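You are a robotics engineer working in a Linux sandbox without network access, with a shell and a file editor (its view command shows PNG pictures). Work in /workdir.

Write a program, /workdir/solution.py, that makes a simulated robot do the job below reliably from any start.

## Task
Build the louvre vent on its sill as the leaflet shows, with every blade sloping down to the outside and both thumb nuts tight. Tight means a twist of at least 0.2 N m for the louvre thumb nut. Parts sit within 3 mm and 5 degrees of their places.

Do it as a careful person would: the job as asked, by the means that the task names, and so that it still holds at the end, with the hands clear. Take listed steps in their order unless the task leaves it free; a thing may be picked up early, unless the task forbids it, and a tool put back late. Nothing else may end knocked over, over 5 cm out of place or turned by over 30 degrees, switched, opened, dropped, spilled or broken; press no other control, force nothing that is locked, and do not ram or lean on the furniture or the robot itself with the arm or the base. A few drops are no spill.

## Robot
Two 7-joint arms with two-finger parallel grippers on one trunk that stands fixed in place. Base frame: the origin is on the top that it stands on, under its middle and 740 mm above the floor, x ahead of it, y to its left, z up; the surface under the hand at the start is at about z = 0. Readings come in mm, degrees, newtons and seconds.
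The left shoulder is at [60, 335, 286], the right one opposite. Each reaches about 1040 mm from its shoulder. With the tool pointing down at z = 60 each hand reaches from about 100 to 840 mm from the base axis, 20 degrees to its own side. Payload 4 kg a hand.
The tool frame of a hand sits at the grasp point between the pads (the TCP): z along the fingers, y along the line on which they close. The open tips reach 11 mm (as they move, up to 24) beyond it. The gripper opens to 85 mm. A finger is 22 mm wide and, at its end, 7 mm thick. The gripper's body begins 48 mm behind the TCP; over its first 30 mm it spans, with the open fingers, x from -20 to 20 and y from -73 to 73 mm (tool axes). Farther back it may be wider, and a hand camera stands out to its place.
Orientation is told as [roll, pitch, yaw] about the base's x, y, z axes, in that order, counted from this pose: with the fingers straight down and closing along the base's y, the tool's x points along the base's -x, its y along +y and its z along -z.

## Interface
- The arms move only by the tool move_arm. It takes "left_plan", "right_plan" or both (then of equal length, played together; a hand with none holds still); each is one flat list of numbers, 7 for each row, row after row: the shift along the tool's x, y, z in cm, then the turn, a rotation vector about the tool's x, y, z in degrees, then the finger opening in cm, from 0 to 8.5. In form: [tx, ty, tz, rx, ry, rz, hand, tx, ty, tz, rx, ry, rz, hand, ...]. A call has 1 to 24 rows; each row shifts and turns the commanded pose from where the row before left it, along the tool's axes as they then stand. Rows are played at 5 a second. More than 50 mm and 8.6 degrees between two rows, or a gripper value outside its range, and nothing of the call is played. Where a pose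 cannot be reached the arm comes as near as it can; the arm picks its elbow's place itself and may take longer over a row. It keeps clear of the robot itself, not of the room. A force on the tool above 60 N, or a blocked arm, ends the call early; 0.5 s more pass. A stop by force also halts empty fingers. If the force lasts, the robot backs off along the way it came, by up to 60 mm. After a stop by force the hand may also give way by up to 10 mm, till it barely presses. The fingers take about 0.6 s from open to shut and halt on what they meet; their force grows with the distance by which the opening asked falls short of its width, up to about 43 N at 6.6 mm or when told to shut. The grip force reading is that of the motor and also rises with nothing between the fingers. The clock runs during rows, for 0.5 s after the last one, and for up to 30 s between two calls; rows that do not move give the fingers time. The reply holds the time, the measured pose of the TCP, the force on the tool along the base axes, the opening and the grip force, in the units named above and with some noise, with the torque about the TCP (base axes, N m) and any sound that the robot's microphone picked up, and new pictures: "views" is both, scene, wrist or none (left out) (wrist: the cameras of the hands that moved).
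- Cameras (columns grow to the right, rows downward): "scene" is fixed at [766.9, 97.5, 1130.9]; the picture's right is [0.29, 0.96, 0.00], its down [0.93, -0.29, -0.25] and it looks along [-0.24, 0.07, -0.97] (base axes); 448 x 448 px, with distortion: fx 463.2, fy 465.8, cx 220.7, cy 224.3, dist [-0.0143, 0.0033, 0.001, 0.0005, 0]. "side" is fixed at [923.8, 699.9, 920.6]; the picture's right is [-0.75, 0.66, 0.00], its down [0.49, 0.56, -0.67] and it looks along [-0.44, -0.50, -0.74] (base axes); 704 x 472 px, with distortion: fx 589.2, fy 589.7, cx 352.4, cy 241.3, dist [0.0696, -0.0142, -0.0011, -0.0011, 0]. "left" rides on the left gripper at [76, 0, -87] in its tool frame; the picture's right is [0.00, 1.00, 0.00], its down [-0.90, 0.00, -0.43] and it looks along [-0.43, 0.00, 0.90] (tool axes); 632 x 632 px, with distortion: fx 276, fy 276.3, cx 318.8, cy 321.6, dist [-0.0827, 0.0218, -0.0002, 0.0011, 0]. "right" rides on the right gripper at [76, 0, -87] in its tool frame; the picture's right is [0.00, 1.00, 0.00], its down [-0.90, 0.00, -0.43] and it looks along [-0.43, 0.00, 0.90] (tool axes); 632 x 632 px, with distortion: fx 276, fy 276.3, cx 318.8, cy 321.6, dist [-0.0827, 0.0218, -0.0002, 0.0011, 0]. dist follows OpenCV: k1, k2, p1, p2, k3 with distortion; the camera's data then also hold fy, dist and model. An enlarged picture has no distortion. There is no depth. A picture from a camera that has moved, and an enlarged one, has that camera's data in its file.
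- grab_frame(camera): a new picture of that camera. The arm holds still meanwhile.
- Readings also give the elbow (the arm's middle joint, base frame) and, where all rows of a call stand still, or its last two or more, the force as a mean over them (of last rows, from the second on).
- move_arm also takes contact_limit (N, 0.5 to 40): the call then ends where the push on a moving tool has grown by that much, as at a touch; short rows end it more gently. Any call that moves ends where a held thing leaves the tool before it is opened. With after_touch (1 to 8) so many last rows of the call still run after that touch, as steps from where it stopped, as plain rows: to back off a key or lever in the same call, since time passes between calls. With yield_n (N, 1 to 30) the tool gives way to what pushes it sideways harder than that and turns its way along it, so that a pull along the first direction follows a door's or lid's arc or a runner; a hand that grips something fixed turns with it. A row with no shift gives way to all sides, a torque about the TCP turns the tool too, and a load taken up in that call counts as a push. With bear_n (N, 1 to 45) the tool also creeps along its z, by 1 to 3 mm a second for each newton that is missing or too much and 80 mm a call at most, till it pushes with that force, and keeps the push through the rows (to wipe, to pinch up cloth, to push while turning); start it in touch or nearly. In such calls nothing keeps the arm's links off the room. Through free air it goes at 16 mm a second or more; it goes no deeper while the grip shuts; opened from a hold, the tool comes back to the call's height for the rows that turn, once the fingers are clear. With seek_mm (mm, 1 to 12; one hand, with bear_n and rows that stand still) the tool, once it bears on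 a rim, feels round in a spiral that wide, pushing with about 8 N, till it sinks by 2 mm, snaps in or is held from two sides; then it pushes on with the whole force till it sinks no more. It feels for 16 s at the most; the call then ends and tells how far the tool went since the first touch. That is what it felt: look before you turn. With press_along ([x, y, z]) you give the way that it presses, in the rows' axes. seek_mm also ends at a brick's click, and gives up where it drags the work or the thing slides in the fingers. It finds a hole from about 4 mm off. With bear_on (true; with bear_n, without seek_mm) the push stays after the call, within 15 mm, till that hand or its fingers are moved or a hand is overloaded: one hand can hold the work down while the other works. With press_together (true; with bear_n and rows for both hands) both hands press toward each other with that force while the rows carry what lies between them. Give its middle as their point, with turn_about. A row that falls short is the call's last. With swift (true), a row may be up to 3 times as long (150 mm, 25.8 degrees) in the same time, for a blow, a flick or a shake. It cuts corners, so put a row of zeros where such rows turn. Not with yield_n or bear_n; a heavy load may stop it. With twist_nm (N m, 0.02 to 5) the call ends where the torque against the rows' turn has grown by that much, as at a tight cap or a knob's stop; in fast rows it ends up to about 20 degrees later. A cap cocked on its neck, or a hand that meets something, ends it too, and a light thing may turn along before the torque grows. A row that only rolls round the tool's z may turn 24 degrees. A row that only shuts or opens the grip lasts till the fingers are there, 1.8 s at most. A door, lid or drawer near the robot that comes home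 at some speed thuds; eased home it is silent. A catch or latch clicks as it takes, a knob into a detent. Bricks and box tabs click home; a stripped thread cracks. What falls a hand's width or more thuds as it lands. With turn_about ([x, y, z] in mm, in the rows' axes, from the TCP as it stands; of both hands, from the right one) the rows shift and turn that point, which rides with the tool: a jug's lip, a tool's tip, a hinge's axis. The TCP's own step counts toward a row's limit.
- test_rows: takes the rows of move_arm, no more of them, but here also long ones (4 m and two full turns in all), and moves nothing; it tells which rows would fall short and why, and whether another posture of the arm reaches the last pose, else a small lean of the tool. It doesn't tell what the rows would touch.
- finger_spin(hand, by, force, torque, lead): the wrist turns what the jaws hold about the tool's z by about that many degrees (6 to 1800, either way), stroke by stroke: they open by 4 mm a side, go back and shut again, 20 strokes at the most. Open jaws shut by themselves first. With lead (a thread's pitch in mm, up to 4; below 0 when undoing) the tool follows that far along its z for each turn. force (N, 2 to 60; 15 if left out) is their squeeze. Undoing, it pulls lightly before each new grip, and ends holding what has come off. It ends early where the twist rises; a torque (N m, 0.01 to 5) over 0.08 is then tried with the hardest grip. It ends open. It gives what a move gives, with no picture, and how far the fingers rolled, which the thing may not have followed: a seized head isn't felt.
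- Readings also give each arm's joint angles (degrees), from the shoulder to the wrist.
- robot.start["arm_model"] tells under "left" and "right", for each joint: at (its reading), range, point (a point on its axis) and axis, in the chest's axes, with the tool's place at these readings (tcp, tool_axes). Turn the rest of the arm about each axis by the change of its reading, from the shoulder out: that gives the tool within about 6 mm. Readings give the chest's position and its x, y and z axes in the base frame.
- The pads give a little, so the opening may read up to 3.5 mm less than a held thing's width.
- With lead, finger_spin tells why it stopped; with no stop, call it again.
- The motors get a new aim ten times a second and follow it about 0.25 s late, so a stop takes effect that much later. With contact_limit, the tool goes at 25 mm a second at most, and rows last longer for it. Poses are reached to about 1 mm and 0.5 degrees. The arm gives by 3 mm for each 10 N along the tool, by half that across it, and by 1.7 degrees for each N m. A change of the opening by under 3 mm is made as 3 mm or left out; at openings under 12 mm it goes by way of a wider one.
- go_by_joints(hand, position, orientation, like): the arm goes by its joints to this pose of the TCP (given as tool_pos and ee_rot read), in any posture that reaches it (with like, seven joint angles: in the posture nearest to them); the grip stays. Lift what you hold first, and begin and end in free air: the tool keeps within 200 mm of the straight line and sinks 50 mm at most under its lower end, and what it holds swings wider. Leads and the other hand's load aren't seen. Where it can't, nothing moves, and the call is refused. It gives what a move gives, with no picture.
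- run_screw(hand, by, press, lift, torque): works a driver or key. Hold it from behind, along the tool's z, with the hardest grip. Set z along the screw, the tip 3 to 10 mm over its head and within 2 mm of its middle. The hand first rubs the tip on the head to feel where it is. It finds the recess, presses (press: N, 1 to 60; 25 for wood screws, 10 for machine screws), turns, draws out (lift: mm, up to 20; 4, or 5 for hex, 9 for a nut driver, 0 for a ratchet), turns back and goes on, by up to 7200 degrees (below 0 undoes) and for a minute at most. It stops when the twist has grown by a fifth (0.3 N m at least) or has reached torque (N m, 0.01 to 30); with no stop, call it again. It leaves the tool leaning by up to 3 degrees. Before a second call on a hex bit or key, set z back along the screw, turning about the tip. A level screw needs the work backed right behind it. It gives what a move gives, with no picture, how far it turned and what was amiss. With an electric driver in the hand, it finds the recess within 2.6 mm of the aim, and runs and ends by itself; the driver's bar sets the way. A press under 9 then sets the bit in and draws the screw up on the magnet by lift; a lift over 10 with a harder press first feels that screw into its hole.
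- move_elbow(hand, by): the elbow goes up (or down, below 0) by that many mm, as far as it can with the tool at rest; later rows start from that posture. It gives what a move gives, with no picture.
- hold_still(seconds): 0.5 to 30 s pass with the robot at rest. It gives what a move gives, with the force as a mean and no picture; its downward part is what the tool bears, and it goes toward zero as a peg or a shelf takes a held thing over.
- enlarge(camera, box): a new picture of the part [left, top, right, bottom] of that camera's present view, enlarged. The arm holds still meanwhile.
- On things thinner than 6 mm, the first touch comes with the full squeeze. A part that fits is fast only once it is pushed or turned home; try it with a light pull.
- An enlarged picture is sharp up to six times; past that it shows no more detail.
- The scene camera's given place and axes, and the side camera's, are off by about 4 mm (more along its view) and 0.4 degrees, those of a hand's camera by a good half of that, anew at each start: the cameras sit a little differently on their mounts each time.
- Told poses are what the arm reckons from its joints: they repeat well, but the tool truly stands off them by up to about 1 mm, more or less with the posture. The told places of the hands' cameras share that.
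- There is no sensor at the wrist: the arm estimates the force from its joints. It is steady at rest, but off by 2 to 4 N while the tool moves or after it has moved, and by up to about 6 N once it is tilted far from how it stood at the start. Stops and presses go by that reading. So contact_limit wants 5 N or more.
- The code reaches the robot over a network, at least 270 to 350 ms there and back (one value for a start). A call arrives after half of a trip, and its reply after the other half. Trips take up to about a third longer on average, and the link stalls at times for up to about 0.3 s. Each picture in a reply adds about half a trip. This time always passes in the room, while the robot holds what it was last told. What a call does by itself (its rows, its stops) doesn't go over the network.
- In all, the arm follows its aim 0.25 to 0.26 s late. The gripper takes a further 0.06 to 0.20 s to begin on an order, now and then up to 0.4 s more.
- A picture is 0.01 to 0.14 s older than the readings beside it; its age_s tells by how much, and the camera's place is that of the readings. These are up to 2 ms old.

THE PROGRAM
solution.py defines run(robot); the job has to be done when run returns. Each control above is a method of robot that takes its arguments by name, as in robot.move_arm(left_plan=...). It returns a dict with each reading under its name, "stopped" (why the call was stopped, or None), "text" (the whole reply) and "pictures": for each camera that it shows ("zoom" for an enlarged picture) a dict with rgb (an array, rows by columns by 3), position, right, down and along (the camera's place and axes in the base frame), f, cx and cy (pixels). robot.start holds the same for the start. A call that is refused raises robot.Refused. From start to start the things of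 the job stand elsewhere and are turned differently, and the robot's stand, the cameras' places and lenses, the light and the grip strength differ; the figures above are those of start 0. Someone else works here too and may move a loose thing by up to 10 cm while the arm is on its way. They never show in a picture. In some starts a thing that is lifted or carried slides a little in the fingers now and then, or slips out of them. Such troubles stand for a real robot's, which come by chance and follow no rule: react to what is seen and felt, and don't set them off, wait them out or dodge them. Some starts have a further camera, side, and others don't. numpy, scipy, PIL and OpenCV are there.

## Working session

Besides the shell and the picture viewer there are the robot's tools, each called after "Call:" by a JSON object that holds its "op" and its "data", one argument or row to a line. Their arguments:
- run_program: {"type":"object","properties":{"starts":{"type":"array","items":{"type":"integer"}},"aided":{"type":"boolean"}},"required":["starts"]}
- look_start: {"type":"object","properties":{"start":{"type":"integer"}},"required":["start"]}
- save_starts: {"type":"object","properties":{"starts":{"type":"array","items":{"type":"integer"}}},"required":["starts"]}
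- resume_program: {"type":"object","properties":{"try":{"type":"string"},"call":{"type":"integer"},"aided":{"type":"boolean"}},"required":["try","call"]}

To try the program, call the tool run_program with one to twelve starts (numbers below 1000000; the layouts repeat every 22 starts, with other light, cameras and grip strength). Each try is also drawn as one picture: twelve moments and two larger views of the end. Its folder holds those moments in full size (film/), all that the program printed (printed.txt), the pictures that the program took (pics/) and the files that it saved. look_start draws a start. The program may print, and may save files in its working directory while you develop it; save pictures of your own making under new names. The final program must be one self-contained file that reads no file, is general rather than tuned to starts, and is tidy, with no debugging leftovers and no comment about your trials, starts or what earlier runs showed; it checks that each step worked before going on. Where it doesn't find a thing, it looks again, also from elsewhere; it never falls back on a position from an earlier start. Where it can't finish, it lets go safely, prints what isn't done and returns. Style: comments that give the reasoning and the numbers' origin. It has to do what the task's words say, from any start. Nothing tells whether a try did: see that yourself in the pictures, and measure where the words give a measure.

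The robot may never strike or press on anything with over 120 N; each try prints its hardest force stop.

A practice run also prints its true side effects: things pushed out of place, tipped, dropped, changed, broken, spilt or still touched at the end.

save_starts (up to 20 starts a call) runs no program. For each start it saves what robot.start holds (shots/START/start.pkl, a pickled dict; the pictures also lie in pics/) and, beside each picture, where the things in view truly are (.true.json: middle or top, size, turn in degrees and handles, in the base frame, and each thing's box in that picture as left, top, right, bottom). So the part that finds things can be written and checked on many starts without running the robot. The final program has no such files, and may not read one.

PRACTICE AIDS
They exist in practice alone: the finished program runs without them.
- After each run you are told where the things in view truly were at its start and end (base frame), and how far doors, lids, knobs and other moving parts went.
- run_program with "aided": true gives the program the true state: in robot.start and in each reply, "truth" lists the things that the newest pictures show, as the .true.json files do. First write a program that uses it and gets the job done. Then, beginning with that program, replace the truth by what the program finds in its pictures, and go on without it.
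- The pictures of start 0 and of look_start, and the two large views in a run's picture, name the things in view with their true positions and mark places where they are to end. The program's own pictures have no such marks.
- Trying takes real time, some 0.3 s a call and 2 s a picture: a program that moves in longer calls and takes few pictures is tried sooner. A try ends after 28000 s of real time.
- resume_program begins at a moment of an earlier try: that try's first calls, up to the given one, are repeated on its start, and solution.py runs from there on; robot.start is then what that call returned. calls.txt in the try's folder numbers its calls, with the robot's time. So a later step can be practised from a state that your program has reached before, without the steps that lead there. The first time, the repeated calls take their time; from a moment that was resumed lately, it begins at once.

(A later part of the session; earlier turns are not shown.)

```bash
cd /workdir && cat src/d_arm.py
```

```text
# ----------------------------------------------------------------------------------------- arms

CEILING = 205.0     # nothing on the table but the leaflet stands higher than the studs
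CAMERA = pose((76, 0, -87), np.array([Y, unit((-0.902, 0, -0.432)), unit((-0.432, 0, 0.902))]).T)
# The pole in the robot's middle with its clamp, and the arms' bases (measured in pictures).
POLE = np.array([box((-20, 20), (-20, 20), (0, 1200)), box((-46, 46), (-46, 46), (0, 130))])
BASES = np.array([box((14, 106), (s * 284, s * 376), (0, 300)) for s in (1, -1)])
# The arm that is not at work waits out to its own side, well above the table.
PARKED = {s: pose((117, s * 655, 380), turn(Z, 180)[:3, :3] @ DOWN) for s in (1, -1)}
PARKING = {s: box((0, 170), (s * 265, s * 730), (230, 770))[None] for s in (1, -1)}


def tip_reach(gap):
    """How far the finger tips stand beyond the TCP: they swing on links 57 mm long."""
    return np.sqrt(57.15 ** 2 - (gap / 2 - 5.4) ** 2) - 32.6


@functools.cache
def hand_boxes(gap):
    """The gripper in its tool frame, measured in pictures of it from the side.  The first two
    boxes are the pads; the first seven are what its own camera sees."""
    tip, half = tip_reach(gap), gap / 2
    return np.array([box((-11, 11), (s * half, s * (half + 12)), (tip - 40, tip)) for s in (-1, 1)] + [
        box((-15, 15), (s * half, s * (half + 32)), (tip - 62, tip - 40)) for s in (-1, 1)] + [
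        box((-19, 19), (s * max(half - 10, 0), s * (half + 42)), (-52, min(tip - 60, -39))) for s in (-1, 1)] + [
        box((-19, 19), (-63 - gap / 8, 63 + gap / 8), (-103, -49)),     # palm and links
        box((-54, -30), (-18, 18), (-122, -85)),                        # the box opposite the camera
        box((-13, 13), (-14, 14), (-26, 0), CAMERA @ turn(Z, 90)),      # the camera
        box((-38, 72), (-12, 12), (-135, -100)),                        # its stalk
        box((35, 80), (-44, 44), (-168, -138))])                        # the housing above it


def hand_clearance(poses, boxes, obstacles, floor=0.0, most=40.0):
    """The least gap, up to most, between boxes that ride on the tool and the obstacles or the floor."""
    moved = move_boxes(poses, boxes)
    lowest = moved[..., 2] - (np.abs(moved[..., 12:15]) * moved[..., 3:6]).sum(-1)
    least = np.minimum(lowest.min(1) - floor, most)
    flat = moved.reshape(-1, 15)
    if len(obstacles):
        i, k = np.nonzero(point_gaps(flat[:, :3], obstacles) < most + np.linalg.norm(flat[:, 3:6], axis=1)[:, None])
        if len(i):
            np.minimum.at(least, i // len(boxes), box_gaps(flat[i], obstacles[k]))
    return least


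class Chain:
    """One arm's kinematics, from the model that the robot gives.  Works on rows of joint angles."""

    def __init__(self, model, chest):
        self.at = np.array(model['at'], float)
        self.low, self.high = np.array(model['range'], float).T
        self.point = carry(chest, model['point'])
        self.axis = unit(model['axis']) @ chest[:3, :3].T
        self.tool = chest @ pose(model['tcp'], Rotation.from_matrix(np.array(model['tool_axes']).T).as_matrix())
        # With all joints at zero the arm stands straight up; its axes are then along z, y, z, ...
        tool, points, axes = (a[0] for a in self.forward(np.zeros((1, 7))))
        self.sign = np.sign(axes[np.arange(7), [2, 1, 2, 1, 2, 1, 2]])
        self.upright = tool[:3, :3].round()
        self.shoulder = np.r_[points[0, :2], points[1, 2]]
        self.upper, self.fore, self.hand = np.diff([points[1, 2], points[3, 2], points[5, 2], tool[2, 3]])

    def forward(self, q):
        """Tool poses, and each joint's point and axis."""
        n = len(q)
        turns = Rotation.from_rotvec(((q - self.at)[..., None] * self.axis).reshape(-1, 3), degrees=True)
        turns = turns.as_matrix().reshape(n, 7, 3, 3)
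        T = np.tile(np.eye(4), (n, 1, 1))
        points, axes = np.zeros((2, n, 7, 3))
        for j in range(7):
            points[:, j] = T[:, :3, :3] @ self.point[j] + T[:, :3, 3]
            axes[:, j] = T[:, :3, :3] @ self.axis[j]
            T[:, :3, :3] = T[:, :3, :3] @ turns[:, j]
            T[:, :3, 3] = points[:, j] - T[:, :3, :3] @ self.point[j]
        return T @ self.tool, points, axes

    def follow(self, q, goals, rounds=3):
        """Least joint motion from q to the goal poses, as the arm itself does it, and what is left over."""
        for k in range(rounds + 1):
            T, points, axes = self.forward(q)
            miss = np.c_[(goals[:, :3, 3] - T[:, :3, 3]) / 300,
                         Rotation.from_matrix(goals[:, :3, :3] @ T[:, :3, :3].swapaxes(1, 2)).as_rotvec()]
            if k == rounds:
                return q, 300 * np.linalg.norm(miss, axis=1)
            J = np.concatenate([np.cross(axes, T[:, None, :3, 3] - points) / 300, axes], 2)
            step = J @ np.linalg.solve(J.swapaxes(1, 2) @ J + 4e-4 * np.eye(6), miss[..., None])
            q = q + np.degrees(step[..., 0]).clip(-25, 25)

    def postures(self, goals, swivel):
        """Joint angles for the goal poses with the elbow swung out of the upright by swivel degrees."""
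        def about(axis, a):
            return Rotation.from_rotvec(a[:, None] * axis).as_matrix()

        wrist = goals[:, :3, 3] - self.hand * goals[:, :3, 2] - self.shoulder
        far = np.linalg.norm(wrist, axis=1).clip(150, self.upper + self.fore - 1)[:, None]
        line = unit(wrist)
        side = unit(np.cross(Z, line) + 1e-9)
        a = np.radians(swivel)[:, None]
        ahead = (self.upper ** 2 - self.fore ** 2 + far ** 2) / (2 * far)
        elbow = ahead * line + np.sqrt(np.maximum(self.upper ** 2 - ahead ** 2, 0)) * (
            np.cos(a) * np.cross(line, side) + np.sin(a) * side)
        back = np.where((elbow[:, :2] * wrist[:, :2]).sum(1) < 0, -1, 1)
        q1 = np.arctan2(back * elbow[:, 1], back * elbow[:, 0])
        q2 = back * np.arccos(unit(elbow)[:, 2])
        R = about(Z, q1) @ about(Y, q2)
        fore = (unit(far * line - elbow)[:, None] @ R)[:, 0]
        q3, q4 = np.arctan2(fore[:, 1], fore[:, 0]), np.arccos(fore[:, 2].clip(-1, 1))
        M = (R @ about(Z, q3) @ about(Y, q4)).swapaxes(1, 2) @ goals[:, :3, :3] @ self.upright.T
        bend = np.where(M[:, 0, 2] < -0.3 * np.abs(M[:, 1, 2]), -1, 1)
        q5, q7 = np.arctan2(bend * M[:, 1, 2], bend * M[:, 0, 2]), np.arctan2(bend * M[:, 2, 1], -bend * M[:, 2, 0])
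        q6 = bend * np.arccos(M[:, 2, 2].clip(-1, 1))
        return self.follow(np.degrees(np.c_[q1, q2, q3, q4, q5, q6, q7]) * self.sign, goals, 5)

    def spare(self, q):
        """Degrees left to the nearest joint limit; a nearly straight elbow counts as one."""
        return np.minimum(np.minimum(q - self.low, self.high - q).min(-1), (q[..., 3] - 12) / 2)

    def balls(self, q):
        """Tool poses, and the links as balls: middles (n, k, 3) and radii; upper arm first."""
        T, points, _ = self.forward(q)
        ends = (points[:, 1], points[:, 3], points[:, 5], T[:, :3, 3] - 128 * T[:, :3, 2])
        middles, radii = [], []
        for a, b, n, radius, joint in zip(ends, ends[1:], (7, 7, 7), (48, 44, 41), (60, 50, 44)):
            middles += [a + (b - a) * k / n for k in range(1, n + 1)]
            radii += [radius] * (n - 1) + [joint]
        return T, np.stack(middles, 1), np.array(radii, float)


class Arm:
    """One arm: where it is, where it was told to be, and its moves."""

    def __init__(self, robot, name):
        start = robot.start
        self.robot, self.name, self.side = robot, name, 1 if name == 'left' else -1
        self.chain = Chain(start['arm_model'][name], pose(start['chest position'], np.array(start['chest axes']).T))
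        self.lens = Picture(start['pictures'][name])
        self.fix = np.eye(4)    # from the camera's told pose to its true one
        self.bias = np.eye(4)   # from the sill's known place to where this arm saw it
        self.wood = None        # the table's colour in this camera
        self.offset = np.eye(4)         # from the tool's readings to where its camera's place puts it
        self.load = np.zeros((0, 15))   # what it holds, as boxes in the tool frame
        self.width = 0.0                # and how wide that is between the fingers
        self.back = []                  # the poses through which it gets back to the height of travel
        self.parked = False
        self.read(start)
        self.aim, self.opening = self.tool, 85.0

    def read(self, reply):
        def get(key):
            return np.array(reply[f'{self.name}_{key}'], float)

        axes = Rotation.from_euler('xyz', get('ee_rot'), degrees=True).as_matrix() @ DOWN
        self.tool = self.offset @ pose(get('tool_pos'), axes)
        self.q, self.force, self.moment = get('joint angles'), get('ft_force'), get('moment')
        self.gap = float(get('finger_gap'))
        return reply

    def grips(self, width):
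        # The pads give by up to 3.5 mm; on a thin blade they cannot give by half of it.
        return width - min(4.5, width / 2) < self.gap < width + 2

    def call(self, control, **arguments):
        """Works one of the robot's controls.  Gives why it was stopped, or None."""
        try:
            self.reply = self.read(getattr(self.robot, control)(**arguments))
        except self.robot.Refused as refusal:
            raise Trouble(f'{control} was refused: {refusal}') from None
        stopped = self.reply['stopped']
        if self.width and (self.gap < self.width and not self.grips(self.width) or 'left the tool' in str(stopped)):
            self.aim = self.tool
            raise Slipped(f'it slipped out of the {self.name} hand')
        return stopped

    def let_go(self, opening):
        self.load, self.width = self.load[:0], 0.0
        self.move(opening=opening, rest=1)

    def picture(self, around=None):
        """A new picture from the hand's camera; with around, an enlargement that takes in these points."""
        if around is None:
            reply = self.robot.grab_frame(camera=self.name)
        else:
            uv = self.lens.project(around, self.tool @ CAMERA).clip(0, self.lens.size)
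            half = np.clip(np.ptp(uv, axis=0).max() / 2 + 12, 53, self.lens.size.min() / 2)    # 53: six times
            middle = np.clip((uv.min(0) + uv.max(0)) / 2, half, self.lens.size - half)
            reply = self.robot.enlarge(camera=self.name, box=[int(v) for v in np.r_[middle - half, middle + half]])
        picture = Picture(reply['pictures'][self.name if around is None else 'zoom'], self.wood, self.fix)
        self.wood = picture.wood if self.wood is None else self.wood
        # The tool's readings and the camera's told place differ by about a millimetre that changes
        # slowly with the posture.  Things are placed by pictures, so the camera's word holds.
        change = pose(carry(picture.told, -CAMERA[:3, 3] @ CAMERA[:3, :3]) - self.tool[:3, 3])
        self.offset, self.tool, self.aim = change @ self.offset, change @ self.tool, change @ self.aim
        return picture

    def settle(self):
        """In free air, what the arm is off its aim by stays the same over a short way: so the next
        move is reckoned from where it truly is."""
        self.aim = self.tool

    def boxes(self):
        """The arm as an obstacle for the other one."""
        T, middles, radii = self.chain.balls(self.q[None])
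        links = [box(*(m[:, None] + [-r, r])) for m, r in zip(middles[0], radii + 10)]
        return np.r_[links, move_boxes(T[0], np.r_[hand_boxes(round(self.gap)), self.load])]

    def link_clearance(self, q, obstacles, floor=0.0):
        """Tool poses, and the least gap between the links and the obstacles, the floor, the arm's
        own base or the room behind the robot, of which nothing is known."""
        T, middles, radii = self.chain.balls(q)
        flat = middles.reshape(-1, 3)
        own, other = BASES[::self.side, None]
        gaps = point_gaps(flat, np.r_[obstacles, other]).min(1).reshape(len(q), -1) - radii
        gaps[:, 9:] = np.minimum(gaps, point_gaps(flat, own).reshape(len(q), -1) - radii)[:, 9:]
        gaps = np.minimum(gaps, np.minimum(middles[..., 2] - floor, middles[..., 0] + 330) - radii)
        folded = np.linalg.norm(middles[:, -1, None] - middles[:, :4], axis=-1).min(1) - 130
        return T, np.minimum(gaps.min(1), folded)

    def rows(self, goals, opening, step):
        rows, at = [], self.aim
        for goal in goals:
            n = int(max(1, np.ceil(distance(at, goal) / step), np.ceil(angle(at, goal) / min(8.0, step / 4))))
            for a, b in itertools.pairwise([between(at, goal, k / n) for k in range(n + 1)]):
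                rows.append(np.r_[apart(a, b) * [0.1, 0.1, 0.1, 1, 1, 1], opening / 10])
            at = goal
        return rows

    def move(self, *goals, opening=None, step=30.0, rest=0, **options):
        """Straight moves through the goal poses, then rest rows standing still.  Gives why the
        move was stopped, or None."""
        self.opening = self.opening if opening is None else opening
        rows = self.rows(goals, self.opening, step) + [np.r_[np.zeros(6), self.opening / 10]] * rest
        goal = goals[-1] if goals else self.aim
        for k in range(0, len(rows), 24):
            plan = [float(v) for v in np.concatenate(rows[k:k + 24])]
            stopped = self.call('move_arm', **{f'{self.name}_plan': plan}, **options)
            if stopped:
                self.aim = self.tool
                return stopped
        # An arm that falls short carries on from where it is, not from what it was told.
        short = distance(self.tool, goal) > 8 or angle(self.tool, goal) > 3
        self.aim = self.tool if short else goal
        return 'the arm fell short' if short else None

    def go_by_joints(self, q):
        goal = self.chain.forward(q[None])[0][0]
        self.parked, self.back = False, []
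        stopped = self.call('go_by_joints', hand=self.name, position=goal[:3, 3].tolist(), like=q.tolist(),
                            orientation=Rotation.from_matrix(goal[:3, :3] @ DOWN).as_euler('xyz', degrees=True).tolist())
        self.aim = self.tool
        if stopped or distance(self.tool, goal) > 10:
            raise Trouble(f'the {self.name} arm was stopped on its way: {stopped}')


def line_of(goals, step):
    """Poses along the straight moves through the goals, at most step apart."""
    lines = [(a, b, int(max(distance(a, b) / step, angle(a, b) / 8)) + 1) for a, b in itertools.pairwise(goals)]
    return np.array([between(a, b, k / n) for a, b, n in lines for k in range(n)] + [goals[-1]])


def posture_merit(arm, q, miss, obstacles):
    """1 with 20 degrees left at every joint and 30 mm round the links; 0 or less will not do."""
    gap = arm.link_clearance(q, obstacles)[1]
    return np.min([(arm.chain.spare(q) - 4) / 16, (gap - 6) / 24, np.where(miss < 1, 1, -1)], 0).clip(None, 1)


def best_posture(arm, tools, obstacles):
    """The posture in which to begin the straight moves through these tool poses, and its merit."""
    swivel = np.array([0.0, -15, 15, -30, 30, -50, 50])
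    first, miss = arm.chain.postures(np.tile(tools[0], (len(swivel), 1, 1)), swivel)
    q, merit = first, posture_merit(arm, first, miss, obstacles)
    for T in line_of(tools, 35)[1:]:
        if merit.max() <= 0:
            break
        was = q
        q, miss = arm.chain.follow(q, np.tile(T, (len(q), 1, 1)), 2)
        # Joints that have to swing far for a short step are near a singular posture.
        merit = np.min([merit, posture_merit(arm, q, miss, obstacles), (45 - np.abs(q - was).max(1)) / 30], 0)
    merit *= 1 - np.abs(swivel) / 400
    return first[merit.argmax()], merit.max()


def route(arm, goal, obstacles, random, floor=CEILING, margin=25.0):
    """Postures that lead to the goal posture through free air above the floor height."""
    boxes = np.r_[hand_boxes(round(arm.gap)), arm.load]
    tall = obstacles[[box_corners(b)[:, 2].max() > floor for b in obstacles]]
    around = np.r_[tall, BASES]

    def gaps(q):
        T, links = arm.link_clearance(q, tall, floor)
        upright = np.where(T[:, 2, 2] < -0.3, 99, -99)   # what is held is not swung about
        return np.min([links, hand_clearance(T, boxes, around, floor), upright], 0)

    ends = np.array([arm.q, goal])
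    at_ends = gaps(ends)

    def steps(a, b):
        return np.linspace(a, b, int(np.abs(b - a).max() / 3) + 2)

    def free(a, b):
        # Near an end that is itself close to something, the margin may be that small.
        q = steps(a, b)
        need = (at_ends - 1.5 + 0.5 * np.abs(q[:, None] - ends).max(2)).min(1)
        return (gaps(q) > np.minimum(need, margin)).all()

    def raised(q, by):
        T = arm.chain.forward(q[None])[0]
        return arm.chain.follow(q[None], shift(z=by) @ T)[0][0].clip(arm.chain.low + 3, arm.chain.high - 3)

    def tree_search():
        trees = [[(arm.q, None)], [(goal, None)]]
        for k in range(1500):
            target = raised(ends[0] + random.random() * (ends[1] - ends[0]), 80)
            target = (target + random.normal(0, 10 + k / 25, 7)).clip(arm.chain.low + 6, arm.chain.high - 6)
            linked = []
            for tree in trees:
                near = int(np.argmin([np.linalg.norm((q - target)[:6]) for q, _ in tree]))
                for share in (1, 0.4, 0.15):
                    q = tree[near][0] + share * (target - tree[near][0])
                    if free(tree[near][0], q):
                        tree.append((q, near))
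                        linked.append(share == 1)
                        break
            if linked == [True, True]:
                halves = [[], []]
                for tree, half in zip(trees, halves):
                    node = len(tree) - 1
                    while node is not None:
                        half.append(tree[node][0])
                        node = tree[node][1]
                return halves[0][::-1] + halves[1][1:]
        raise Trouble(f'no free way for the {arm.name} arm')

    simple = [[arm.q, goal]] + [[arm.q, raised(ends.mean(0), h), goal] for h in (50, 100, 170)]
    simple += [[arm.q, raised(arm.q, h), raised(goal, h), goal] for h in (50, 100, 170)]
    way = next((w for w in simple if all(free(a, b) for a, b in itertools.pairwise(w))), None) or tree_search()
    short = [way[0]]
    while len(way) > 1:
        k = next(k for k in range(len(way) - 1, 0, -1) if k == 1 or free(way[0], way[k]))
        way = way[k:]
        short.append(way[0])

    def pieces(a, b):
        # go_by_joints takes only ways that keep within 200 mm of straight and sink 50 mm at most.
        p = arm.chain.forward(np.linspace(a, b, 9))[0][:, :3, 3]
        bulge = np.linalg.norm(p - np.linspace(p[0], p[-1], 9), axis=1).max()
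        if bulge < 140 and p[:, 2].min() > min(p[0, 2], p[-1, 2]) - 30:
            return [b]
        return pieces(a, (a + b) / 2) + pieces((a + b) / 2, b)

    return [q for a, b in itertools.pairwise(short) for q in pieces(a, b)]
```

```bash
cd /workdir && cat src/e_plan.py src/f_job.py
```

```text
# ------------------------------------------------------------------------------ grasps and ways

HIGH = CEILING + 28     # hands and what they hold travel with their lowest point up here
SHOULDER = np.array([60.0, 330, 286])
WRIST = 309.5           # from the TCP back to the wrist joint
WRIST_REACH = 685.0     # from the shoulder, with the elbow still bent by 40 degrees
STEEPEST = 62.0         # the most that the tool may lean from straight down

Grasp = collections.namedtuple('Grasp', 'tool width opening merit')     # tool: in the part's frame
Way = collections.namedtuple('Way', 'poses merit')                      # the part's poses; the last is its place
Plan = collections.namedtuple('Plan', 'merit arm start grasp way pick place')    # pick, place: postures


def pinches(point, closing, width, straight, leans, beyond, merit=1.0, aside=0.0, room=8.0):
    """Grasps round a point, both ways round, leant about the closing line from the straight
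    approach, with the tips that far beyond the point and room to spare on either side."""
    grasps = []
    for lean, side in itertools.product(leans, (1, -1)):
        z = turn(closing, lean)[:3, :3] @ straight
        x = np.cross(closing, z)
        tool = pose(point + (beyond - tip_reach(width)) * z + aside * x, np.array([side * x, side * closing, z]).T)
        grasps.append(Grasp(tool, width, width + 2 * room, merit))
    return grasps


@functools.cache
def grasps_of(kind, fitting):
    """The ways to hold a part for fitting it, or else all: the others right a fallen part."""
    around, spare = range(0, 360, 15), []
    if kind.endswith('holder'):
        grasps = pinches(20 * Z, Y, 40, -Z, range(-90, 91, 5), 8)
        point = np.array([SHAPES[kind].middle[0], 0, 18])
        spare = pinches(point, Y, 40, -Z, around, 5, 0.8) + pinches(point + (0, 6, -5), X, 31, -Z, around, 4, 0.6)
    elif kind == 'blade':
        grasps = [g for x in (0, -25, 25, -50, 50) for lean in (0, -15, 15, -30, 30)
                  for g in pinches(x * X + 35 * Z, Y, 4.5, -Z, [lean], 10, 1 - abs(x) / 150 - abs(lean) / 150)]
        # Lying flat it is taken by its edges, with the tips a millimetre above the table.
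        grasps += [g for x in (0, -25, 25) for g in pinches(x * X + 22.5 * Z, Z, 45, -Y, [0], 1.2, 0.4 - abs(x) / 200, room=5)]
    elif kind == 'channel':
        grasps = pinches(np.array([-3, 0, 145]), Y, 45, -Z, range(-30, 31, 15), 15)
        spare = pinches(np.array([0, 0, 135]), Y, 45, -Z, around, 5, 0.8)
        spare += [g for y in (-10, 10) for g in pinches(np.array([0, y, 135]), X, 32, -Z, np.sign(y) * np.array([-30, -45, -60]), 5, 0.6)]
    elif kind == 'head':
        # Held 20 mm off its middle, one of its holes is in the hand camera's view.
        grasps = [g for x in (-20, 20) for g in pinches(x * X + 6 * Z, Y, 52, -Z, [0], 3.5) if g.tool[0, 0] * x > 0]
    else:
        grasps = pinches(11 * Z, Y, 26.4, -Z, [0], 7)
        spare = pinches(11 * Z, Y, 26.4, -Z, around, 3, 0.8)
        spare += [g for aside in (-7, 7) for g in pinches(11 * Z, Y, 26.4, -Z, around, 1, 0.4, aside)]
    return [g for g in grasps + ([] if fitting else spare)
            if hand_clearance(g.tool[None], hand_boxes(g.width)[6:], SHAPES[kind].boxes, -np.inf)[0] > 3]


def blade_seat(level, lean=45.0):
    """A blade with its lower edge in the holders' notch (at y -14, z 4), leaning to the inside."""
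    return shift(0, -14, SILL_TOP + level * PITCH + 4) @ turn(X, lean) @ shift(z=2.25) @ turn(X, -2 * lean)


def seat_of(kind, side, level):
    """Where a part belongs, in the sill's frame."""
    if kind == 'blade':
        return blade_seat(level)
    if kind == 'channel':
        return shift(side * (POST_X - 4), 0, SILL_TOP) @ turn(Z, 90 + 90 * side)
    return shift(side * POST_X, 0, {'head': HEAD_FOOT, 'nut': NUT_FOOT}.get(kind, SILL_TOP + level * PITCH))


def ways_to(kind, side, level):
    """The ways by which a part may come to its place, in the sill's frame."""
    seat = seat_of(kind, side, level)
    over = shift(side * POST_X, 0, STUD_TOP + 4)
    if kind == 'blade':
        # Where the hand has no room to lean all the way, the blade tips onto its ledges as it is let go.
        return [Way([shift(z=40) @ blade_seat(level, lean) @ turn(Z, yaw), blade_seat(level, lean) @ turn(Z, yaw)], merit)
                for lean, merit in ((45, 1.0), (35, 0.75), (25, 0.5)) for yaw in (0, 180)]
    if kind == 'channel':
        return [Way([seat @ shift(-35, 0, 1.5), seat], 1.0)]
    if kind == 'head':
        # It comes from the side, so that it does not hide the frame from the camera.
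        return [Way([T @ turn(Z, yaw) for T in (shift(0, y, 10) @ over, over, seat)], 1.0) for yaw in (0, 180) for y in (-75, 75)]
    if kind == 'nut':
        on = shift(z=THREAD_START - NUT_FOOT) @ seat
        return [Way([T @ turn(Z, yaw) for T in (over, on, on @ turn(Z, -120))], 1.0) for yaw in range(0, 360, 30)]
    return [Way([over, seat], 1.0)]


def way_down(T):
    """The way by which a part is set down on the table."""
    return Way([shift(z=25) @ T, T], 1.0)


def lean_of(tool):
    return float(np.degrees(np.arccos(np.clip(-tool[2, 2], -1, 1))))


def held_boxes(shape, grasp):
    return move_boxes(inverse(grasp.tool), shape.boxes)


def lifted(tool, boxes):
    """The pose straight above, from which the hand and these boxes on it can travel.  Far from
    both shoulders the hand leans back up there, or the arm would be too short."""
    toward = SHOULDER * [1, np.sign(tool[1, 3]), 1] - tool[:3, 3]
    for lean in range(0, 31, 5):
        T = pose(tool[:3, 3], turn(unit(np.cross(Z, toward)), lean)[:3, :3] @ tool[:3, :3])
        T = shift(z=max(HIGH - hand_clearance(T[None], boxes, (), most=np.inf)[0], 10)) @ T
        if np.linalg.norm(carry(T, -WRIST * Z) - toward - tool[:3, 3]) < WRIST_REACH:
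            break
    return T


def way_in(shape, grasp, poses):
    """The tool's poses as it brings a part through these poses from the height of travel."""
    tools = [T @ grasp.tool for T in poses]
    return [lifted(tools[0], np.r_[hand_boxes(grasp.width), held_boxes(shape, grasp)])] + tools


def way_out(grasp, tool):
    """The open hand's poses as it leaves a part: a finger under the part is drawn out first."""
    clear = tool @ shift(z=-30) if abs(tool[2, 1]) > 0.2 else shift(z=30) @ tool
    return [tool, clear, lifted(clear, hand_boxes(grasp.opening))]


def room_for(grasp, tools, obstacles):
    """How freely the hand passes through these poses: 1 with room to spare, 0 where it would touch.
    The pads often have to come close to something; that must not hide how close the rest comes."""
    poses = line_of(tools, 14)
    boxes = hand_boxes(grasp.opening)
    pads = np.r_[boxes[:2], hand_boxes(grasp.width)[:2]]
    if hand_clearance(poses, pads, ()).min() < 0.9:
        return 0.0
    close = hand_clearance(poses, pads, obstacles, -np.inf, 10).min()
    wide = hand_clearance(poses, boxes[2:], obstacles, 0, 22).min()
    return float(np.sqrt(ramp(close, 1, 8) * ramp(wide, 4, 22)))


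def plans(arms, part, grasps, starts, ways, things, loose):
    """The choices of an arm, a start pose, a grasp and a way that bring a part to its place, best
    first.  Each check can only lower a choice's merit, so only the leading choice is checked on."""
    obstacles = np.concatenate([POLE] + [t.boxes() for t in things if t is not part])
    movable = np.concatenate([POLE] + [t.boxes() for t in loose if t is not part])
    ways = [way for way in ways if hand_clearance(line_of([shift(z=HIGH) @ way.poses[0]] + way.poses, 20),
                                                  part.shape.boxes, movable, -np.inf).min() > 4]

    @functools.cache
    def path(g, s=None, w=None):
        tools = way_in(part.shape, grasps[g], [starts[s]] if w is None else ways[w].poses)
        return tools if w is None else tools + way_out(grasps[g], tools[-1])[1:]

    @functools.cache
    def room(g, **end):
        return room_for(grasps[g], path(g, **end), np.r_[obstacles, BASES])

    @functools.cache
    def posture(a, g, **end):
        other = PARKING[-arms[a].side]
        q, merit = best_posture(arms[a], path(g, **end), np.r_[obstacles, other])
        return q, merit * room_for(grasps[g], path(g, **end), other)

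    choices = []
    for g, grasp in enumerate(grasps):
        leans = [[lean_of(T @ grasp.tool) for T in poses] for poses in (starts, [way.poses[-1] for way in ways])]
        for (s, first), (w, _) in itertools.product(*([(k, v) for k, v in enumerate(x) if v < STEEPEST] for x in leans)):
            choices += [(-grasp.merit * ways[w].merit * (1 - (first / 100) ** 2), 0, a, s, g, w) for a in range(len(arms))]
    heapq.heapify(choices)
    while choices:
        merit, checked, a, s, g, w = heapq.heappop(choices)
        if checked == -4:
            yield Plan(-merit, arms[a], starts[s], grasps[g], ways[w], posture(a, g, s=s)[0], posture(a, g, w=w)[0])
            continue
        # The end with fewer poses goes first: one check there tells about many choices.
        end = {'s': s} if (checked % 2 == 0) == (len(starts) <= len(ways)) else {'w': w}
        factor = room(g, **end) if checked > -2 else np.sqrt(max(posture(a, g, **end)[1], 0))
        if factor > 0:
            heapq.heappush(choices, (merit * factor, checked - 1, a, s, g, w))


def viewpoints(target, far):
    """Tool poses whose camera has the target that far off, in the part of its picture that is free
    of the fingers."""
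    poses = []
    for (lean, bearing), roll in itertools.product([(0, 0)] + [(28, b) for b in range(0, 360, 60)], range(0, 360, 45)):
        axes = turn(Z, bearing) @ turn(Y, lean) @ turn(Z, roll - bearing) @ pose(axes=DOWN)
        poses.append(pose(target) @ axes @ shift(z=-far) @ turn(Y, 8) @ pose(-CAMERA[:3, 3]))
    return np.array(poses)


# ---------------------------------------------------------------------------- knowing the table

KIT = {'channel': 2, 'head': 1, 'grey holder': 4, 'black holder': 4, 'nut': 2}
LEAFLET_TOP = 265.0
# Scores of match: a part that is there gives 0.35 to 0.85, bare table or another thing under 0.25.
SURE, LIKELY, GONE = 0.45, 0.25, 0.15


class Table:
    """What is where on the table, and the arms' ways above it."""

    def __init__(self, robot):
        self.robot = robot
        self.arms = [Arm(robot, 'left'), Arm(robot, 'right')]
        self.random = np.random.default_rng(0)
        self.things = []        # all that is known, but for what a hand holds
        self.loose = []         # those of them that are still to be fitted
        self.fitted = []        # and those that are, in the leaflet's order
        self.missing = []       # parts to be looked for, with the pose in which they were last known
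        self.floor = LEAFLET_TOP    # the height that travel keeps above; lower once the leaflet is found
        self.sill = None
        self.spots = None       # places that are surely on the table

    def others(self, thing):
        return [t for t in self.things if t is not thing]

    def obstacles(self):
        return np.concatenate([POLE] + [t.boxes() for t in self.things])

    def hiding(self, thing, pictures):
        return in_the_way(self.others(thing), thing.shape, thing.pose, pictures)

    def add(self, part):
        self.things.append(part)
        self.loose.append(part)

    def remove(self, part):
        self.things = self.others(part)
        self.loose = [t for t in self.loose if t is not part]
        self.fitted = [t for t in self.fitted if t is not part]

    def lose(self, part):
        self.remove(part)
        self.missing.append(part)

    def other_arm(self, arm):
        return self.arms[arm is self.arms[0]]

    def travel(self, arm, posture):
        """Takes the arm to a posture above all things, the other arm having made room."""
        self.park(self.other_arm(arm))
        self.swing(arm, posture)

    def swing(self, arm, posture):
        obstacles = np.r_[self.obstacles(), self.other_arm(arm).boxes()]
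        for q in route(arm, posture, obstacles, self.random, self.floor):
            arm.go_by_joints(q)

    def park(self, arm):
        if not arm.parked:
            self.swing(arm, best_posture(arm, [PARKED[arm.side]], POLE)[0])
            arm.parked = True

    def look(self, arm, around=None):
        """A picture from the hand, with what the robot hides in it marked."""
        picture = arm.picture(around)
        own = move_boxes(arm.tool, np.r_[hand_boxes(round(arm.gap))[:7], arm.load])
        pole = [box((-20, 20), (-20, 20), (z, z + 100)) for z in range(0, 800, 100)]
        for b in np.r_[own, self.other_arm(arm).boxes(), BASES, POLE[1:], pole]:
            picture.cover(box_corners(b))
        return picture

    def views(self, arm, target, far, count, size=None):
        """Pictures of the target from that far, with the hand turned differently for each; with a
        size, enlarged to take in so many mm round it.  Fewer if the arm cannot get there."""
        obstacles = np.r_[self.obstacles(), PARKING[-arm.side]]
        poses = viewpoints(target, far)
        poses = poses[hand_clearance(poses, hand_boxes(85), np.r_[obstacles, BASES], self.floor) > 28]
        eyes = (poses @ CAMERA)[:, :3, 3]
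        clear = np.array([not blocked(target[None], eye, [s for t in self.things if point_gaps(target[None], t.boxes()).min() > 5
                                                         for s in t.solids()])[0] for eye in eyes])
        pictures = []
        if len(poses):
            q, miss = arm.chain.postures(poses, np.zeros(len(poses)))
            merit = posture_merit(arm, q, miss, obstacles)
            fresh = np.array([300 - 3 * lean_of(T) for T in poses]) - np.abs(q[:, 6]) / 10 + self.random.uniform(0, 5, len(q))
            while len(pictures) < count and merit.max() > 0.3:
                best = np.argmax((merit > 0.3) * merit * fresh * np.where(clear, 1, 0.2))
                merit[best] = 0
                self.travel(arm, q[best])
                pictures.append(self.look(arm, size and target + block(*[(-size, size)] * 3)))
                unlike = [angle(T, poses[best]) + np.linalg.norm(eye - eyes[best]) / 3 for T, eye in zip(poses, eyes)]
                fresh = np.minimum(fresh, unlike) if len(pictures) > 1 else np.array(unlike)
        return pictures

    def close_views(self, target, size=None):
        """Three pictures of a place, by the arm that is nearest or already at work."""
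        pictures = []
        for arm in sorted(self.arms, key=lambda a: np.linalg.norm(target - a.chain.shoulder) + 200 * a.parked):
            pictures += self.views(arm, target, 360, 3 - len(pictures), size)
        return pictures

    def overview(self, arm, places):
        return [p for x, y in places for p in self.views(arm, np.array([x, arm.side * y, 0]), 460, 1)]

    def survey(self):
        """Finds the sill, the leaflet and all parts, and the cameras' true seats on the hands."""
        for arm in self.arms:
            if arm.tool[2, 3] < 330:
                arm.move(pose(np.r_[arm.tool[:2, 3], 330], arm.tool[:3, :3]), contact_limit=15)
        # A picture from 460 mm up takes in half a metre square or more: four cover what the arms reach.
        seen = {arm: self.overview(arm, ((280, 130), (480, 330))) for arm in self.arms}
        found = detect(sum(seen.values(), []), 'sill', (350, 0), 550, 1)
        if not found:
            raise Trouble('the sill is nowhere to be seen')
        self.sill = Thing('sill', found[0][1])
        self.things.append(self.sill)
        poses = []
        for arm in self.arms:
            seen[arm] += self.views(arm, self.sill.middle(), 330, 4)
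            poses.append(self.calibrate(arm, seen[arm]))
        self.sill.pose = between(*poses, 0.5)
        for arm, T in zip(self.arms, poses):
            arm.bias = T @ inverse(self.sill.pose)
        pictures = sum(seen.values(), [])
        leaflet, lead = find_leaflet(pictures)
        leaflet, share = refine(pictures, SHAPES['leaflet'], leaflet, (8, 8, 0, 0, 0, 3), 14)
        self.note('leaflet', lead, share, apart(np.eye(4), leaflet))
        self.things.append(Thing('leaflet', leaflet))
        self.floor = CEILING
        for kind, count in [('rack', 1), *KIT.items()]:
            found = detect(pictures, kind, self.sill.middle(), 560, count + 1, things=self.things)
            self.note(kind, [round(s, 2) for s, _ in found])
            for score, T in found[:count]:
                if kind == 'rack':
                    self.things.append(Thing(kind, T))
                    for y in SLOTS:
                        self.add(Thing('blade', T @ shift(0, y, RACK_FLOOR)))
                elif score > SURE:
                    self.add(Thing(kind, T))
                else:
                    self.missing.append(Thing(kind, T))
            if kind != 'rack':
                self.missing += [Thing(kind, self.sill.pose) for _ in range(count - len(found))]
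        for part in self.loose:
            self.locate(part, best_views(pictures, part.shape, part.pose, self.hiding(part, pictures)), 4)
        self.hunt()
        # Whatever lies between the things that stand on the table is table too.
        hull = ConvexHull([t.middle()[:2] for t in self.things]).equations
        grid = np.array(list(itertools.product(range(0, 900, 20), range(-600, 600, 20), [0.0])))
        self.spots = grid[(grid[:, :2] @ hull[:, :2].T + hull[:, 2]).max(1) < 0]

    def calibrate(self, arm, pictures):
        """Fits the sill and the camera's seat together: seen from all sides, only the true seat
        puts the sill in one place."""
        shape = self.sill.shape
        fits = []
        for flip in (0, 180):
            for picture in pictures:
                picture.set_fix(np.eye(4))
            T = home_in(pictures, shape, self.sill.pose @ turn(Z, flip), Z, (X, Y), 9, 2, finest=1.5)[1]
            T, share = refine(pictures, shape, T, (5, 5, 0.5, 0, 0, 2), 8, calibrate=True)
            fits.append((share, T, inverse(pictures[0].told) @ pictures[0].frame))
        share, self.sill.pose, arm.fix = max(fits, key=lambda f: f[0])
        self.note('calibration', arm.name, [round(f[0], 2) for f in fits], apart(np.eye(4), self.sill.pose), apart(np.eye(4), arm.fix))
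        for picture in pictures:
            picture.set_fix(arm.fix)
        return self.sill.pose

    def locate(self, part, pictures, reach):
        """Fits a resting part within reach of where it was.  False if it is not there."""
        if not pictures:
            return False
        others = self.hiding(part, pictures)
        turns = not spins_freely(part.kind, part.pose)
        score, T = home_in(pictures, part.shape, part.pose, Z, (X, Y), reach, turns * np.degrees(reach / part.shape.radius), others)
        T, share = refine(pictures, part.shape, T, (2, 2, 0, 0, 0, 2 * turns), 2, others, pose(part.middle()))
        self.note('locate', part.kind, score, share, apart(part.pose, T))
        if score > LIKELY and share > 0.6:
            part.pose = T
            return True
        return False

    def watch(self, pictures):
        """Notes as missing each loose part whose place these pictures show without it."""
        near = np.array(list(itertools.product((-2, 0, 2), (-2, 0, 2), [0])))
        # A blade lies loose on its ledges till the next holders are on.
        for part in [t for t in self.loose + [t for t in self.fitted[-1:] if t.kind == 'blade'] if not t.faint]:
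            others = self.hiding(part, pictures)
            scores = [match(p, part.shape, part.pose, near, 1.5 / p.scale(part.middle()) + 1, others).max() for p in pictures
                      if p.scale(part.middle()) > 0.5 and in_sight(p, part.shape, part.pose, others) > 0.7]
            if scores and max(scores) < 1.5 * GONE: self.note('watch', part.kind, part.middle(), max(scores))
            if scores and max(scores) < GONE:
                self.lose(part)

    def hunt(self):
        """Looks for the missing parts: where they were last, then round there, then everywhere."""
        for part in list(self.missing):
            if part in self.missing:
                middle = part.middle() * [1, 1, 0]
                pictures = self.close_views(middle + 20 * Z)
                self.watch(pictures)
                self.pick_out(pictures, middle, 260)
        if self.missing:
            places = ((200, 100), (400, 100), (620, 120), (600, 380), (350, 420))
            pictures = [p for arm in self.arms for p in self.overview(arm, places)]
            self.watch(pictures)
            self.pick_out(pictures, (400, 0), 640)

    def pick_out(self, pictures, middle, reach):
        """Goes to what looks like a missing part in these pictures, and takes a close look."""
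        tried = []
        for part in list(self.missing):
            found = [f for rest in resting(part.kind) for f in detect(pictures, part.kind, middle, reach, 2, rest, self.things)]
            self.note('hunt', part.kind, [(round(s, 2), carry(T, part.shape.middle).round()) for s, T in found])
            for score, T in sorted(found, key=lambda f: -f[0]):
                place = carry(T, part.shape.middle)
                if score > GONE and not any(k == part.kind and np.linalg.norm(place - p) < 25 for k, p in tried):
                    tried.append((part.kind, place))
                    if self.identify(part, place):
                        break

    def identify(self, part, place):
        """Tells from close by whether the part is at this place, and how it lies."""
        shape = part.shape
        pictures = self.close_views(place, 0.7 * shape.radius + 15)
        if not pictures:
            return False
        others = in_the_way(self.things, shape, pose(place - shape.middle), pictures)
        fits = [home_in(pictures, shape, pose(place * [1, 1, 0]) @ rest, Z, (X, Y), 14,
                        0 if spins_freely(part.kind, rest) else 180, others) for rest in resting(part.kind)]
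        score, T = max(fits, key=lambda f: f[0])
        self.note('identify', part.kind, [round(s, 2) for s, _ in fits], apart(np.eye(4), T))
        self.debug(pictures, part.kind, T, others)
        was, part.pose = part.pose, T
        if score > LIKELY and self.locate(part, pictures, 2):
            part.faint = distance(was, part.pose) < 5
            self.missing.remove(part)
            self.add(part)
            return True
        part.pose = was
        return False
```

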